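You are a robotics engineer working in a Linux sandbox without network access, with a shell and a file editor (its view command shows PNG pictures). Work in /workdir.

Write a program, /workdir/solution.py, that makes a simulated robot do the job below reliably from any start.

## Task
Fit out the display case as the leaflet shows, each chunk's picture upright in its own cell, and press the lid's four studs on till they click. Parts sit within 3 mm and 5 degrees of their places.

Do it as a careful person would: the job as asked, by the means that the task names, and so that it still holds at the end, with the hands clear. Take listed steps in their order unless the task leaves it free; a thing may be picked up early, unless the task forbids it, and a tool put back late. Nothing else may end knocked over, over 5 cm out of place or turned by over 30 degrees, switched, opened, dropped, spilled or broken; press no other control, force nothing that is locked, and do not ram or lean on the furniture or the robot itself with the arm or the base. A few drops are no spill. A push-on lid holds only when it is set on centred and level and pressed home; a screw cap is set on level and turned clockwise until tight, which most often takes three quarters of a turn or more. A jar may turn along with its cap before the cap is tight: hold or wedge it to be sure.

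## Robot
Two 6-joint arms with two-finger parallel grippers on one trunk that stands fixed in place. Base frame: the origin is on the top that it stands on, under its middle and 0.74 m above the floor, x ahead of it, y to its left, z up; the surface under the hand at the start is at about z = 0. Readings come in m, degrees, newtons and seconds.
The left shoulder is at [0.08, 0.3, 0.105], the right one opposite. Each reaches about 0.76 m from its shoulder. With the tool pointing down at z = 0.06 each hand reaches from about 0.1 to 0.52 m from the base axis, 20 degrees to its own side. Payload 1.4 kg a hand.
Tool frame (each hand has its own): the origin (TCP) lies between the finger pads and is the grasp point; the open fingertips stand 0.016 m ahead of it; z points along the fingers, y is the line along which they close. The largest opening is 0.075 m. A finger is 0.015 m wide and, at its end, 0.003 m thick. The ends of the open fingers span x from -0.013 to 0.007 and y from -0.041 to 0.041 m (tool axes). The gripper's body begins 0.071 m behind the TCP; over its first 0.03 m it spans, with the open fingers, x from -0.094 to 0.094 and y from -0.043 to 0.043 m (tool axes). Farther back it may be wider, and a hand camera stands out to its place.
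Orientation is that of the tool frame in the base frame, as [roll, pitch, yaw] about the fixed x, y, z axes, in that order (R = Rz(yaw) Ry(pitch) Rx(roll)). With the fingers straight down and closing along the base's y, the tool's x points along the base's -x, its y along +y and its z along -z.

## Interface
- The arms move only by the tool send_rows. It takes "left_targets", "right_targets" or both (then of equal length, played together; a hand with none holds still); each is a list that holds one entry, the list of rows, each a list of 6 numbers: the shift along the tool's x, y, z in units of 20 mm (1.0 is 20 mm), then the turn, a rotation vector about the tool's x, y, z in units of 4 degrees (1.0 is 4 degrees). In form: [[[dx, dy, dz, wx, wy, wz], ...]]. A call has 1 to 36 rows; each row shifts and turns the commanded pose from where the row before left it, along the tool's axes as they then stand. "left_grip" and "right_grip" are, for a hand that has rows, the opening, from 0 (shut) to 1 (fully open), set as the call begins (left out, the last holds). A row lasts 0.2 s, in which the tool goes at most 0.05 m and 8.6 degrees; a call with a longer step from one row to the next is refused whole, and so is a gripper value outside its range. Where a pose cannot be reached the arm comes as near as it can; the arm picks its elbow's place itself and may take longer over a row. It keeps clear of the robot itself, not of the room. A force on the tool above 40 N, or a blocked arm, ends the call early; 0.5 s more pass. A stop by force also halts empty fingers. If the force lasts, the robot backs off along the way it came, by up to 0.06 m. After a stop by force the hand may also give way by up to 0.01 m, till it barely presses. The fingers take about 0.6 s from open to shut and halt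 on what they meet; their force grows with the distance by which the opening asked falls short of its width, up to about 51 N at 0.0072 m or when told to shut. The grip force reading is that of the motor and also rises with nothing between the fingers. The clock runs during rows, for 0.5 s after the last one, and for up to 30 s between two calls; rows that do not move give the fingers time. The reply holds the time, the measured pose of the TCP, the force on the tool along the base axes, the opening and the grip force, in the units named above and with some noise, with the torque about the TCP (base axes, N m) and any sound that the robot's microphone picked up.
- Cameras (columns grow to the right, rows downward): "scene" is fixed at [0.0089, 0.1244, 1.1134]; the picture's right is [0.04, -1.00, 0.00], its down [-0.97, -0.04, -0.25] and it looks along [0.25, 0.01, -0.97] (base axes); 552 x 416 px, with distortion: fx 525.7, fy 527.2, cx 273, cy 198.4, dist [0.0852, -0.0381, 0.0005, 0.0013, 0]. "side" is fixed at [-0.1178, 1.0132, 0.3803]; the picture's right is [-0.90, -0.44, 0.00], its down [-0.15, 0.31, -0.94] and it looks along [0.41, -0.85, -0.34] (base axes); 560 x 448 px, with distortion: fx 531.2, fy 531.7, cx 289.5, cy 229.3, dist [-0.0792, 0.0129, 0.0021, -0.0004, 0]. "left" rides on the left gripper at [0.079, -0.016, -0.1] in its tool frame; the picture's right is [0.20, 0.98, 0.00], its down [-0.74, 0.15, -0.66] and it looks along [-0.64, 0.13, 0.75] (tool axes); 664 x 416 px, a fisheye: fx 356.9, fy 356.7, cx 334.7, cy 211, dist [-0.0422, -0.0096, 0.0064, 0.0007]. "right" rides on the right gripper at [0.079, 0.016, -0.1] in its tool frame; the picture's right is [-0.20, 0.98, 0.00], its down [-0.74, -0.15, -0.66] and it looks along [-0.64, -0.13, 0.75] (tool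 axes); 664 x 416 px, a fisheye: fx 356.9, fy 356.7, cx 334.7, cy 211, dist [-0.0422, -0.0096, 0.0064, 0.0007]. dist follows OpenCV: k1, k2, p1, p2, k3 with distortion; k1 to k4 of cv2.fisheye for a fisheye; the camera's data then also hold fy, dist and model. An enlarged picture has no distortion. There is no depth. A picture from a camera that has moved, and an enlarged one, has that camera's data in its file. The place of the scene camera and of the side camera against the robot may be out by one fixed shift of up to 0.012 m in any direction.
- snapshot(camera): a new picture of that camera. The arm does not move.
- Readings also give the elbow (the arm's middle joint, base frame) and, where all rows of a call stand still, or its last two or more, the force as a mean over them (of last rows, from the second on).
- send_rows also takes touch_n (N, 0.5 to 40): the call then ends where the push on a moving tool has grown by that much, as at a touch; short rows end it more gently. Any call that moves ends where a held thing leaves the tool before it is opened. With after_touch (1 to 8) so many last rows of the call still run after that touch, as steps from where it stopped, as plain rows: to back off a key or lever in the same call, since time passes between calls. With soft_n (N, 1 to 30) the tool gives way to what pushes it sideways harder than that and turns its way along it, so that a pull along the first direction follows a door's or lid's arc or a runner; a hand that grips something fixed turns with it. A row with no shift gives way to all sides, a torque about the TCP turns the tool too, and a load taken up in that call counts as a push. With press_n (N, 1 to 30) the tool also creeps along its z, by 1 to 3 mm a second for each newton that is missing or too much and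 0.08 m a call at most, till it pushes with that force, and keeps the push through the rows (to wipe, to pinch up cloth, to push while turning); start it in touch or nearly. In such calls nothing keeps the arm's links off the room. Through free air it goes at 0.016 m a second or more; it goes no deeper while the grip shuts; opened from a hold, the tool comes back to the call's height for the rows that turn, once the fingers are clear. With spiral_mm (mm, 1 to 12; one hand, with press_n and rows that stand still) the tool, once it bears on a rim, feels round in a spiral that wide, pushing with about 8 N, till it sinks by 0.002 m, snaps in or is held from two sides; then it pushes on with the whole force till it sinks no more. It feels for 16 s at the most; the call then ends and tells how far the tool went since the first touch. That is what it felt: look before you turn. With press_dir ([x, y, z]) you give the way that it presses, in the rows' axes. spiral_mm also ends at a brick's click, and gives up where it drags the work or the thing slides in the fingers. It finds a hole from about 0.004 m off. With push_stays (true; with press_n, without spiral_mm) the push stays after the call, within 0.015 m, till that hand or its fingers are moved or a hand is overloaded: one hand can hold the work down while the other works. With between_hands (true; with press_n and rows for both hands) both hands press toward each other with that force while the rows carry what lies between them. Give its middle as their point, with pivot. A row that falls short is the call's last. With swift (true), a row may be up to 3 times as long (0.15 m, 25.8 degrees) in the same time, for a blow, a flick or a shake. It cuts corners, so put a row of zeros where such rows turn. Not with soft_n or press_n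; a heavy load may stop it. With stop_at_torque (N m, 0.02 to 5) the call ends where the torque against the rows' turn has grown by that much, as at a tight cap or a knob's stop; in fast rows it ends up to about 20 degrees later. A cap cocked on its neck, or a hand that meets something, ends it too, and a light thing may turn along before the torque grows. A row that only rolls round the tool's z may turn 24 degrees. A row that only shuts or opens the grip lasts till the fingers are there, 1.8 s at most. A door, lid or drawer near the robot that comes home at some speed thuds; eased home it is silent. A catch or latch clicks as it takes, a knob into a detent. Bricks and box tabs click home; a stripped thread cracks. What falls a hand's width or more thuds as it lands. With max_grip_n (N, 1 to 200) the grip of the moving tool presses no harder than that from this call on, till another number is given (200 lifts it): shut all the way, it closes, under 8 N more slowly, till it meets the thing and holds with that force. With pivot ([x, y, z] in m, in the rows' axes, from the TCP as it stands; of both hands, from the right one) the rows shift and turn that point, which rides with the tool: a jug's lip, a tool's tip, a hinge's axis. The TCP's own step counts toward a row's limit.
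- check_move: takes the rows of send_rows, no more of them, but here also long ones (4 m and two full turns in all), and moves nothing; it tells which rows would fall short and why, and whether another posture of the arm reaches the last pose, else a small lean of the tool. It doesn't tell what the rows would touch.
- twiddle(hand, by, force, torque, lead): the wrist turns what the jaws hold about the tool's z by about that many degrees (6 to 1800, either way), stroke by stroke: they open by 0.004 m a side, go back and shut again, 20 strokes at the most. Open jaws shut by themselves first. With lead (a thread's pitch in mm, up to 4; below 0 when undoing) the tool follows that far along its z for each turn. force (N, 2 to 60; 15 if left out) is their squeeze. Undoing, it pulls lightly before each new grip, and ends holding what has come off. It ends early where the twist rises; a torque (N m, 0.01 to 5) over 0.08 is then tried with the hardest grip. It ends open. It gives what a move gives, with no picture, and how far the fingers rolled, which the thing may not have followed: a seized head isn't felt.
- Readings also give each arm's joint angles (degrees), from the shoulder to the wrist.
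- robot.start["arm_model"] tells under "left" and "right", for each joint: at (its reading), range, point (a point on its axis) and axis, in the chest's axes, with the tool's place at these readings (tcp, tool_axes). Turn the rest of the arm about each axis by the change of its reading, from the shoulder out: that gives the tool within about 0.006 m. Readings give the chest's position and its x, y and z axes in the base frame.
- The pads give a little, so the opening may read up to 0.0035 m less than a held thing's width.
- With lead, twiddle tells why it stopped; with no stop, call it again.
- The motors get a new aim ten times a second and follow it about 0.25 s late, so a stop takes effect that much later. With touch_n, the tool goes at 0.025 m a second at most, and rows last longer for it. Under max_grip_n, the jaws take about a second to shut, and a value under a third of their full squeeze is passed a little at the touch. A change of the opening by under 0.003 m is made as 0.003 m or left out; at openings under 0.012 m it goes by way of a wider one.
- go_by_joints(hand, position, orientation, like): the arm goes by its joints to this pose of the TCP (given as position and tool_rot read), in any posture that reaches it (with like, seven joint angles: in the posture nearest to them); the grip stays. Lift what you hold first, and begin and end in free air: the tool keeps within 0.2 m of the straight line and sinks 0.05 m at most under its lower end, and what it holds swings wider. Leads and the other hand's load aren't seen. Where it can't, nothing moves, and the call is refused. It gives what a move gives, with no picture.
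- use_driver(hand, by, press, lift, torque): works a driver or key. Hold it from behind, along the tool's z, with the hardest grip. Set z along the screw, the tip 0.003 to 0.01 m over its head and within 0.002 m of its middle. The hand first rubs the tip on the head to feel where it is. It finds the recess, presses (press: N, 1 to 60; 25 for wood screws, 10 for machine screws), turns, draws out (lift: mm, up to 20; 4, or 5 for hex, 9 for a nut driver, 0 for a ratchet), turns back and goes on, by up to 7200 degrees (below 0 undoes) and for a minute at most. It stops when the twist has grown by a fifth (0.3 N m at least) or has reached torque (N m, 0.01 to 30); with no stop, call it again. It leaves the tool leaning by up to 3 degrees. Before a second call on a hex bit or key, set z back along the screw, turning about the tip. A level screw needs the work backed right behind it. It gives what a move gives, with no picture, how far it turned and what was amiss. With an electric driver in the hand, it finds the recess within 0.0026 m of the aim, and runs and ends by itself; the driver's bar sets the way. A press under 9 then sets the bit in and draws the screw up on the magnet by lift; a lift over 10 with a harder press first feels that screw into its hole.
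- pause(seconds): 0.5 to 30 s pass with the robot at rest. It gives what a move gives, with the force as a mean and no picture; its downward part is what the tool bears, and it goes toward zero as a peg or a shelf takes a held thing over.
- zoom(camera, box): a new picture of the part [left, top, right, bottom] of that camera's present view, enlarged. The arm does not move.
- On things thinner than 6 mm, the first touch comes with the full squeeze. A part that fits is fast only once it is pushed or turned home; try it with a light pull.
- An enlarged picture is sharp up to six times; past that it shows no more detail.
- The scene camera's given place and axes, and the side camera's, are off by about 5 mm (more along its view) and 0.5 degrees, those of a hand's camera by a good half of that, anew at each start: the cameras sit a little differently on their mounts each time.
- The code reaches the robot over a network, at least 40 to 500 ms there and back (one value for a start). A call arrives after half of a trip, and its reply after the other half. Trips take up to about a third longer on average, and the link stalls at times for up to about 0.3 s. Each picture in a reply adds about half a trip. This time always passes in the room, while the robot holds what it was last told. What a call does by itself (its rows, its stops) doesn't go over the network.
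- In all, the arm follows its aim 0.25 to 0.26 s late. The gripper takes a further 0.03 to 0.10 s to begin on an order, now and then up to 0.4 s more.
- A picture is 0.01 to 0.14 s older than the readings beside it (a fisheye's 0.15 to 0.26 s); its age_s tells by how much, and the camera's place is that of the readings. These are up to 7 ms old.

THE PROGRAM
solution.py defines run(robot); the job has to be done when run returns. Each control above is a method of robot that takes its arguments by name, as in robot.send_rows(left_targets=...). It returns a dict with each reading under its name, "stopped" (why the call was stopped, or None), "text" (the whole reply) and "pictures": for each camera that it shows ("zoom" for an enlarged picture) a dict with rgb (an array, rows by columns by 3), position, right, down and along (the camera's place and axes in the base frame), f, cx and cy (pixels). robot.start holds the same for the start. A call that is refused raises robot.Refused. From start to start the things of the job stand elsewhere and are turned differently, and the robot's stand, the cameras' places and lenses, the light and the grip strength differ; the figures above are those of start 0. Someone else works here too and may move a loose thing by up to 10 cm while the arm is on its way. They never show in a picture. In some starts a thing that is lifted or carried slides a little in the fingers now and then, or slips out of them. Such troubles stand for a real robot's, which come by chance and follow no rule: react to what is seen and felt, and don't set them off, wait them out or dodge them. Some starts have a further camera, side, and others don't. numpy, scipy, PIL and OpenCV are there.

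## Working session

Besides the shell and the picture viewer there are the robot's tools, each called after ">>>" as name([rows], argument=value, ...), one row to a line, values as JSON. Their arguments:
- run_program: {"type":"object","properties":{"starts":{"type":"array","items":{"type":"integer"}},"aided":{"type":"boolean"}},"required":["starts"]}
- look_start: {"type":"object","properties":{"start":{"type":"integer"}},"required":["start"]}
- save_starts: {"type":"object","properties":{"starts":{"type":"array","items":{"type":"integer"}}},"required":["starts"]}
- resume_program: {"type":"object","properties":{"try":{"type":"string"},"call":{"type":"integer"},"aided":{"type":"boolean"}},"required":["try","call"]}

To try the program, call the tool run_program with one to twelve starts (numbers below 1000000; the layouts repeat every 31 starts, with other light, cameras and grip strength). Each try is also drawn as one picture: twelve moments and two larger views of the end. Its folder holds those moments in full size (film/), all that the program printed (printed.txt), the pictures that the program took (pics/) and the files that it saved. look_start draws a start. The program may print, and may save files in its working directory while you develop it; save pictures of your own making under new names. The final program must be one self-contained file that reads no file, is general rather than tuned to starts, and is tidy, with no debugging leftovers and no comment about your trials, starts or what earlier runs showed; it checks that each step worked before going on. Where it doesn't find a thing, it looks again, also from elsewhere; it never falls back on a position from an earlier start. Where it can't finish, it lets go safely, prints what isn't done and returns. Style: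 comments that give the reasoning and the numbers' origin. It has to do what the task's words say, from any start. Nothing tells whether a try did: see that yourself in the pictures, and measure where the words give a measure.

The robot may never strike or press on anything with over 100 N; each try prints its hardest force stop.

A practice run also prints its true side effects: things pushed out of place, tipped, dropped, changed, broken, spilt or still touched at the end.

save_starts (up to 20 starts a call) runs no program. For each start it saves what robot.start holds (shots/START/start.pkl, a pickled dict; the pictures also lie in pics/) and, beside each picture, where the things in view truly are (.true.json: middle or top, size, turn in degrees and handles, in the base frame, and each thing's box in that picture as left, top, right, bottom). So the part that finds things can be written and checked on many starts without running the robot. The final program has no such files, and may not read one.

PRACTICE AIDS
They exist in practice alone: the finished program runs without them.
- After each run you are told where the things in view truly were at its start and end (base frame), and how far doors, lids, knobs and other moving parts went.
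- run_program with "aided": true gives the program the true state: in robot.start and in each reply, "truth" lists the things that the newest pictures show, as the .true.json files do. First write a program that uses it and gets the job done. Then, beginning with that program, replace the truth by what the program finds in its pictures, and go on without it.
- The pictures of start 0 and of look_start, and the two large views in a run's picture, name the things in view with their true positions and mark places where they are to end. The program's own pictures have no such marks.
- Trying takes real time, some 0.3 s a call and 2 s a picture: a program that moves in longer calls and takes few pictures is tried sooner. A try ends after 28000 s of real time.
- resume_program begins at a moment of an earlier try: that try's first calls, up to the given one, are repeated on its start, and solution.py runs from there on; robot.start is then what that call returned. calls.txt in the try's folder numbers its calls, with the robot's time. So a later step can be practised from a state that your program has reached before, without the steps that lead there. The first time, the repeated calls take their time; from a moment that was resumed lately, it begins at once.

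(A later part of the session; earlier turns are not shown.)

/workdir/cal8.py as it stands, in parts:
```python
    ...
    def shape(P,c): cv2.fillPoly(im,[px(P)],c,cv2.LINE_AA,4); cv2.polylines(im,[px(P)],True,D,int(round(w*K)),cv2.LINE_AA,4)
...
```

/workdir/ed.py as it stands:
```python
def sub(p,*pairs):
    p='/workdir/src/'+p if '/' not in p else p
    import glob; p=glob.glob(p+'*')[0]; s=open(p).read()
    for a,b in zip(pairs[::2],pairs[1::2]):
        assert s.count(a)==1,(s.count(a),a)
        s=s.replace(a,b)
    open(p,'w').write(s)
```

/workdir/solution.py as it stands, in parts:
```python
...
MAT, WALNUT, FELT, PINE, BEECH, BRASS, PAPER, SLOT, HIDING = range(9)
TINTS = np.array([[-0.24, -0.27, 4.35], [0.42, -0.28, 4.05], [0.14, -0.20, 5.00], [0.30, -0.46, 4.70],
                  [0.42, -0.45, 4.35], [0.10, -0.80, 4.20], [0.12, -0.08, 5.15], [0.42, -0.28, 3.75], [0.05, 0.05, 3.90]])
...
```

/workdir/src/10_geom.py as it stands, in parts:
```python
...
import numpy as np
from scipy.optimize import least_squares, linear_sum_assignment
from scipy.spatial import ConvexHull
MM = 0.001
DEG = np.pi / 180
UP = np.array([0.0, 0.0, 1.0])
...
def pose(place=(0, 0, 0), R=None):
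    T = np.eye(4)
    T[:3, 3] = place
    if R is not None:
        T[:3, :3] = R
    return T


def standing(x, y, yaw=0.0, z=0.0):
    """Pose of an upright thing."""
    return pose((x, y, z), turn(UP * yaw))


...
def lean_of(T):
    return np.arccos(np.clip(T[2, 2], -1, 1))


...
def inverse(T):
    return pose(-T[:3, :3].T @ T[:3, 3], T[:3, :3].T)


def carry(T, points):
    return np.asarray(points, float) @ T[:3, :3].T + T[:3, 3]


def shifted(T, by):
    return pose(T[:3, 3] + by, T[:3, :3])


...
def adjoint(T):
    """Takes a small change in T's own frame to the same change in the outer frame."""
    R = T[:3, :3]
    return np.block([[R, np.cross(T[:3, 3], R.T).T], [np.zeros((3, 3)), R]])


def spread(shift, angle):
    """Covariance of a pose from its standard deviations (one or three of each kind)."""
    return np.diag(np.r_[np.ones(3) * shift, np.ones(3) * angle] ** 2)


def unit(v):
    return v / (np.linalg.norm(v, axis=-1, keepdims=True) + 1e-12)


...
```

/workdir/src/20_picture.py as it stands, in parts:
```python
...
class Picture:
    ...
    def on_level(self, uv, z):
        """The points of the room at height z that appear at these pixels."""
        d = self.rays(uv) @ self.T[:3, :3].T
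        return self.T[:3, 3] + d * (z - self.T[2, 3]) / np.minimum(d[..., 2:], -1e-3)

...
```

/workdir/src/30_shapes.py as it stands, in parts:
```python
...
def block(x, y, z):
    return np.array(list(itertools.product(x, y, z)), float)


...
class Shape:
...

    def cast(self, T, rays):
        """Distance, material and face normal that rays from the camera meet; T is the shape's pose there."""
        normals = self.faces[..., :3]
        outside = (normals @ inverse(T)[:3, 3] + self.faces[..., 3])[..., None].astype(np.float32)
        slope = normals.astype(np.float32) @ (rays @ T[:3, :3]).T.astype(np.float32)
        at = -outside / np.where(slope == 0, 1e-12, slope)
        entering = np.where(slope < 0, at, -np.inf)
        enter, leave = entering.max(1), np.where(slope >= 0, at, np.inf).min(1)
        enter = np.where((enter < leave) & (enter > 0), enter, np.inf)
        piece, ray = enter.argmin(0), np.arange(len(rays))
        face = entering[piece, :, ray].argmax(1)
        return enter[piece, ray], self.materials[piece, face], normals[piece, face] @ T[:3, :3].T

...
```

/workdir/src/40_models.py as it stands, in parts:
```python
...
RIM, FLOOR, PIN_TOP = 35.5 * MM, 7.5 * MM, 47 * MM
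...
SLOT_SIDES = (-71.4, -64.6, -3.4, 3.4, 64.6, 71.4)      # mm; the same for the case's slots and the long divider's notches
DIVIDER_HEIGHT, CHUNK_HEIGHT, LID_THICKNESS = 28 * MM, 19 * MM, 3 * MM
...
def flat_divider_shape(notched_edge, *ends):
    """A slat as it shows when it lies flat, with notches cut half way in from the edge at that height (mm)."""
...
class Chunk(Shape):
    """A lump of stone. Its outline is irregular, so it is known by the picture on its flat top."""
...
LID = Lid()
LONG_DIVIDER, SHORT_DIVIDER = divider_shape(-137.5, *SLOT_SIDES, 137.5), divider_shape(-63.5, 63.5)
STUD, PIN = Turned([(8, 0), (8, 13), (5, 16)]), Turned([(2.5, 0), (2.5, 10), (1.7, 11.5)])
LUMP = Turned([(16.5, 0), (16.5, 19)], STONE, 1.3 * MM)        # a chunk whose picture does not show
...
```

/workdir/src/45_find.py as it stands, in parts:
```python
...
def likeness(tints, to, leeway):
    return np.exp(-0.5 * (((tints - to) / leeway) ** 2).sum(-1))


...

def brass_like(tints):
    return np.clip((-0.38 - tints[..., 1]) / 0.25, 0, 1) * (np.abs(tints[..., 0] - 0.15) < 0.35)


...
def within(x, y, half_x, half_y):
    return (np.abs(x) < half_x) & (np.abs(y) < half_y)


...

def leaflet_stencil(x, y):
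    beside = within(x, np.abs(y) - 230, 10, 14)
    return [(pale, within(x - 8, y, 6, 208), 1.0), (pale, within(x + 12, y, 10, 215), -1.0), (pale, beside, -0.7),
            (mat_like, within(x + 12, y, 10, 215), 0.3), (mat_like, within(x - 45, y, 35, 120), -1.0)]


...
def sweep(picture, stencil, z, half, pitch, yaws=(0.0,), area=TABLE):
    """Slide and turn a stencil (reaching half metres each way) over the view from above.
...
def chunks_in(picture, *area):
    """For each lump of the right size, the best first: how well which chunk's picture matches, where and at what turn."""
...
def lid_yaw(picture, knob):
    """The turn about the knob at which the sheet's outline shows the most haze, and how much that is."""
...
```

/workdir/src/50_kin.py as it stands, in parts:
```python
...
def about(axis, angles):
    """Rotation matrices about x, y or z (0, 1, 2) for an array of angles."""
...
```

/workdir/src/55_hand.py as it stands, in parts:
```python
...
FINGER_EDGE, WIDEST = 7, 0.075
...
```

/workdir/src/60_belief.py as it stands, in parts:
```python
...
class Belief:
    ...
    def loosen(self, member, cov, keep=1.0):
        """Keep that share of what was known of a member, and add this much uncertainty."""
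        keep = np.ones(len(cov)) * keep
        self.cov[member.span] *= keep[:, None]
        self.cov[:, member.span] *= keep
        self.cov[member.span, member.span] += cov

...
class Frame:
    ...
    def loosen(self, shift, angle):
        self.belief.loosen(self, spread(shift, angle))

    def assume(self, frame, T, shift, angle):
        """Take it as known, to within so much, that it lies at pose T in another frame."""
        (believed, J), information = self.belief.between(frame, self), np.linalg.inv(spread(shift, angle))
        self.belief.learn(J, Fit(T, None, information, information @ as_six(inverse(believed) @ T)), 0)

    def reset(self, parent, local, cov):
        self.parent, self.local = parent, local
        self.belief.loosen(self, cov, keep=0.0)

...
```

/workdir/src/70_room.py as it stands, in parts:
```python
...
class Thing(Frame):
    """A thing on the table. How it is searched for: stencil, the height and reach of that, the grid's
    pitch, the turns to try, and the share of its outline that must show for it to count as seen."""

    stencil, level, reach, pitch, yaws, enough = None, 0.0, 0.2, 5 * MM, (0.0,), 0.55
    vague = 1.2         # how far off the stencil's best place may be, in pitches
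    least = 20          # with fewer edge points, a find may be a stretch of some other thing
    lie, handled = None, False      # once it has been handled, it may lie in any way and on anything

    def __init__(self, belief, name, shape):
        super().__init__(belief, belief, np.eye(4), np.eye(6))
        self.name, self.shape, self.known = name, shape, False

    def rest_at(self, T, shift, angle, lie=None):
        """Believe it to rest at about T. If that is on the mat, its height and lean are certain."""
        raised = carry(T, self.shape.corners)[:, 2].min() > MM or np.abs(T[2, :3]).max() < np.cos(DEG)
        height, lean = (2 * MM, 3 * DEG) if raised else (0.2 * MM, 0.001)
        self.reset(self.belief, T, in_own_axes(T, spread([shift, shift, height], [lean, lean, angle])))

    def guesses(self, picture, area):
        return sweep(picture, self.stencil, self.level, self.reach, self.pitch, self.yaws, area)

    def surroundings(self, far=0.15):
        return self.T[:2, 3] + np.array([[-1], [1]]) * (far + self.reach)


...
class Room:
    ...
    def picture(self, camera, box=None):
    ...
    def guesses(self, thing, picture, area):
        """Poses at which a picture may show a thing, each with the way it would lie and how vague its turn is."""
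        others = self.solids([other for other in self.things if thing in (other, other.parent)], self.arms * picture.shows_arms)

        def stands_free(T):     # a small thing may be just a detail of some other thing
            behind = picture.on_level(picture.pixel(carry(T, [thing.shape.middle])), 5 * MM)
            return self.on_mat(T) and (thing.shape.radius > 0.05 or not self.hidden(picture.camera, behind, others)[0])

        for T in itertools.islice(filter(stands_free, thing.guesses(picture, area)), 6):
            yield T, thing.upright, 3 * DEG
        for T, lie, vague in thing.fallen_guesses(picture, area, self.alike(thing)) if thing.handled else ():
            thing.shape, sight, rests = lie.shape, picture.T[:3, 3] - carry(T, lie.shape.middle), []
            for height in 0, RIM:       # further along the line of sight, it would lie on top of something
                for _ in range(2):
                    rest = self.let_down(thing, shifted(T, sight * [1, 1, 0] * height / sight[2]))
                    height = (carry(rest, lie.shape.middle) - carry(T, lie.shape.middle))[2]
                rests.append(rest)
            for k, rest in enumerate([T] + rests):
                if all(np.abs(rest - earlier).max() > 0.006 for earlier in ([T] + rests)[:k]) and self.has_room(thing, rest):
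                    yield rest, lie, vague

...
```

```bash
cd /workdir && cat > /tmp/e.py <<'EOF'
from ed import sub
sub('10','from scipy.optimize import least_squares, linear_sum_assignment','from scipy.optimize import linprog',
'''def unit(v):''','''def in_own_axes(T, cov):
    """A covariance along the outer frame's axes, restated along those of T."""
    A = adjoint(pose(R=T[:3, :3]))
    return A.T @ cov @ A


def unit(v):''')
sub('30','''    def cast(self, T, rays):
        """Distance, material''','''    def spread_points(self, share, pitch=0.012):
        """Points all through the shape's bounding box, shrunk to that share of its size."""
        axes = (np.linspace(low, high, int((high - low) / pitch) + 2) for low, high in zip(self.low, self.high))
        return self.middle + share * (block(*axes) - self.middle)

    def resting(self, R):
        """Its pose when it is turned by R and touches the ground, with its middle over the origin."""
        T = pose(-R @ self.middle, R)
        return shifted(T, -carry(T, self.corners)[:, 2].min() * UP)

    def cast(self, T, rays):
        """Distance, material''')
sub('40','''STUD, PIN =''','''LONG_FLAT, SHORT_FLAT = flat_divider_shape(28, -137.5, *SLOT_SIDES, 137.5), flat_divider_shape(0, -63.5, -3.4, 3.4, 63.5)
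STUD, PIN =''')
sub('45','''def brass_like(''','''def pine_like(tints):
    return likeness(tints, TINTS[PINE], (0.15, 0.18, 0.4))


def brass_like(''','''def leaflet_stencil(''','''def slat_stencil(half, x, y):
    around = within(x, y, half + 12, 26) & ~within(x, y, half + 3, 17)
    return [(pine_like, within(x, y, half, 13), 1.0), (pine_like, around, -0.8), (mat_like, within(x, y, half, 10), -0.5)]


def leaflet_stencil(''')
sub('70','''    lie, handled = None, False      # once it has been handled, it may lie in any way and on anything
''','''    lie = upright = None
    handled = False     # once it has been handled, it may lie in any way and on anything
''','''        raised = carry(T, self.shape.corners)[:, 2].min() > MM or np.abs(T[2, :3]).max() < np.cos(DEG)
        height, lean = (2 * MM, 3 * DEG) if raised else (0.2 * MM, 0.001)
        self.reset(self.belief, T, in_own_axes(T, spread([shift, shift, height], [lean, lean, angle])))
''','''        if lie:
            self.lie, self.shape = lie, lie.shape
        height, lean = 0.2 * MM, 0.001
        if carry(T, self.shape.corners)[:, 2].min() > MM or np.abs(T[2, :3]).max() < np.cos(DEG):
            across = np.sqrt(self.shape.radius ** 2 - (self.shape.high - self.shape.middle) ** 2)
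            height, lean = 5 * MM, np.minimum(8 * MM / across, 10 * DEG)
        self.reset(self.belief, T, in_own_axes(T, spread([shift, shift, height], [0, 0, angle])) + spread(0, lean))
''','''    def surroundings(self, far=0.15):
        return self.T[:2, 3] + np.array([[-1], [1]]) * (far + self.reach)
''','''    def fallen_guesses(self, picture, area):
        return []

    def surroundings(self):
        return self.T[:2, 3] + np.array([[-1], [1]]) * (0.15 + self.reach)
''','thing.fallen_guesses(picture, area, self.alike(thing))','thing.fallen_guesses(picture, area)')
EOF
PYTHONPATH=. python /tmp/e.py
cat > src/80_parts.py <<'EOF'
# ---------------------------------------------------------------- the parts and the ways to hold them

HALF_TURN = standing(0, 0, np.pi)
BOTH_WAYS = [(0, 0), (180, 0)]


def grip_set(yaws, tilts, tip_height, contact=(-0.5, 10.5), offsets=(0,)):
    """Tool poses over the spot where a part lies, and a cost for each; yaws are (degrees, cost) pairs. The hand only ever
    tilts about the line along which it closes, so the pads stay upright. The pads' point contact (x, z in mm) lies over
    the part's middle, or by an offset nearer the camera; the fingers' lowest corner is at tip_height."""
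    grips, costs = [], []
    for (yaw, cost), tilt, offset in itertools.product(yaws, tilts, offsets):
        R = about(1, np.pi - tilt * DEG)
        lowest = min((R @ [x, 0, 15.5])[2] for x in (FINGER_EDGE, -5.5))
        place = np.array([-offset - (R @ [contact[0], 0, contact[1]])[0], 0, tip_height - lowest]) * MM
        grips.append(standing(0, 0, yaw * DEG) @ pose(place, R))
        costs.append(cost + (tilt / 22) ** 2 + abs(offset - offsets[0]) / 80)
    return np.array(grips), np.array(costs)


class Lie:
    """A way in which a part may lie: turned by R, showing this shape. width is the range of what the fingers then close on,
    opening what they come with. For each grip there is a tool pose over a spot at which the part is let go again."""

    def __init__(self, shape, width, opening, grips, costs, R=np.eye(3), releases=None):
        self.shape, self.width, self.opening, self.costs, self.T = shape, width, opening, costs, shape.resting(R)
        self.grips, self.releases = inverse(self.T) @ grips, grips if releases is None else releases


def tipped(shape, angle, width, opening):
    """The lie of a round part on its side (90 degrees) or head (180). The hand takes it tilted one way and lets
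    it go tilted the other way, 75 degrees nearer upright: from there it topples on to its next face."""
    R, grips, releases = about(1, angle * DEG), [], []
    for spin, way, tilt in itertools.product(range(0, 360, 30 if angle == 180 else 360), (0, np.pi), range(-35, 56, 5)):
        grip = pose(shape.middle, R.T @ about(2, way) @ about(1, np.pi - tilt * DEG)) @ pose((-MM, 0, -12.5 * MM))
        release = shape.resting(about(1, (angle - 75) * DEG)) @ grip
        if lean_of(release) > 124 * DEG:
            grips.append(standing(0, 0, spin * DEG) @ shape.resting(R) @ grip)
            releases.append(release)
    return Lie(shape, width, opening, np.array(grips), np.zeros(len(grips)), R, np.array(releases))


class Part(Thing):
    """A thing to be fitted. seats are its allowed poses on its site, the case or a pin; depth is how far it goes straight
    down into them. gives tells how far closing fingers may shift it (mm) and turn it about each axis (degrees)."""

    symmetric, gives, tolerance = True, (1.0, 0.7, 0.7, 1.0), np.array([6, 6, 9]) * MM

    def __init__(self, name, upright, site, seat):
        super().__init__(site.belief, name, upright.shape)
        self.lie = self.upright = upright
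        self.site, self.seat, self.fitted, self.clicked = site, seat, False, False

    @property
    def seats(self):
        return [self.seat, self.seat @ HALF_TURN][:1 + self.symmetric]

    def settle_in(self, planned):
        """Closing fingers draw a part to their middle and may turn it a little."""
        self.local = shifted(self.local, [0, -carry(self.local, self.shape.middle)[1], 0])
        self.loosen(self.gives[0] * MM, np.array(self.gives[1:]) * DEG)

    def correct(self, change):
        turns = not isinstance(self.shape, Turned)      # a round part's turn is mine to choose
        super().correct(change * [1, 1, 1, 1, 1, turns])


class Divider(Part):
    """Held by its faces, that far (mm) off its middle. When it lies flat it can only be taken by its edges,
    at one of some offsets that miss its notches."""

    depth, enough, pitch, vague = 0.036, 0.45, 3 * MM, 2

    def __init__(self, name, shapes, offset, flat_offsets, case, seat):
        grips = grip_set(BOTH_WAYS, range(-30, 36, 5), 14 if offset > 0 else 12, offsets=[offset])
        super().__init__(name, Lie(shapes[0], (3 * MM, 8 * MM), 0.02, *grips), case, seat)
        grips = grip_set(BOTH_WAYS, range(-20, 21, 10), 0.6, (0.7, 13), flat_offsets)
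        self.flat, self.reach = Lie(shapes[1], (0.025, 0.029), 0.044, *grips, about(0, np.pi / 2)), self.shape.high[0] + 0.015
        self.stands = []        # poses in which it has stood or been held, and may have stayed

    def guesses(self, picture, area):
        return [self.site.T @ self.seat] + self.stands[-2:]

    def fallen_guesses(self, picture, area):
        stencil = functools.partial(slat_stencil, self.shape.high[0] / MM)
        for spot in sweep(picture, stencil, 6 * MM, self.reach, self.pitch, np.arange(0, 180, 3) * DEG, area)[:4]:
            yield from ((spot @ way @ self.flat.T, self.flat, 2 * DEG) for way in (np.eye(4), HALF_TURN))

    def settle_in(self, planned):
        super().settle_in(planned)
        if self.lie is self.upright:        # its faces lie on the pads
            self.assume(self.parent, planned, [0.1, 0.3 * MM, 0.1], [0.5 * DEG, 1.0, 0.3 * DEG])
        else:
            self.loosen(0, [4 * DEG, DEG, DEG])


class ChunkPart(Part):
    level, reach, pitch, enough, symmetric = 0.01, 0.027, 3 * MM, 0.45, False
    depth, gives, tolerance = 0.036, (1.5, 1.5, 1.5, 7.0), np.array([1.9, 1.9, 5]) * MM
    on_side, on_head = (tipped(LUMP, angle, (0.025, 0.039), 0.054) for angle in (90, 180))

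    def __init__(self, colour, case, seat):
        # Its flattest sides are those above and below the picture.
        grips = grip_set(BOTH_WAYS + [(90, 0.5), (270, 0.5)], range(-30, 51, 5), 4, (-2.5, 8))
        super().__init__(f"{colour} chunk", Lie(Chunk(colour), (0.025, 0.039), 0.052, *grips), case, seat)

    def guesses(self, picture, area):
        return [standing(*picture.on_level(uv, CHUNK_HEIGHT)[:2], yaw)
                for _, colour, uv, yaw in chunks_in(picture, *area.ravel()) if colour == self.upright.shape.colour]


class LidPart(Part):
    stencil, level, reach, pitch, enough, depth = staticmethod(brass_stencil), 0.0135, 0.024, 2 * MM, 0.4, 0.03

    def __init__(self, case):
        grips = grip_set([(yaw, 0) for yaw in range(0, 360, 30)], range(-10, 41, 5), 7)
        super().__init__("lid", Lie(LID, (0.017, 0.024), 0.04, *grips), case, pose(RIM * UP))

    def guesses(self, picture, area):
        for knob in super().guesses(picture, area):
            yaw, haze = lid_yaw(picture, knob[:3, 3])
            if haze > 0.2:
                yield knob @ standing(0, 0, yaw)

    def fallen_guesses(self, picture, area):
        return [(T, self.upright, 3 * DEG) for T in itertools.islice(self.guesses(picture, area), 2)]


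class Stud(Part):
    stencil, level, reach, pitch, enough, depth = staticmethod(brass_stencil), 0.008, 0.024, 2 * MM, 0.45, 0.02
    on_side, on_head = (tipped(STUD, angle, (0.012, 0.018), 0.032) for angle in (90, 180))

    def __init__(self, name, pin):
        grips = grip_set([(yaw, 0) for yaw in range(0, 360, 15)], range(-30, 56, 5), 4)
        super().__init__(name, Lie(STUD, (0.012, 0.018), 0.032, *grips), pin, pose(LID_THICKNESS * UP))

    @property
    def seats(self):
        return [self.seat @ standing(0, 0, yaw * DEG) for yaw in range(0, 360, 15)]


EOF
```

```text
(no output)
```

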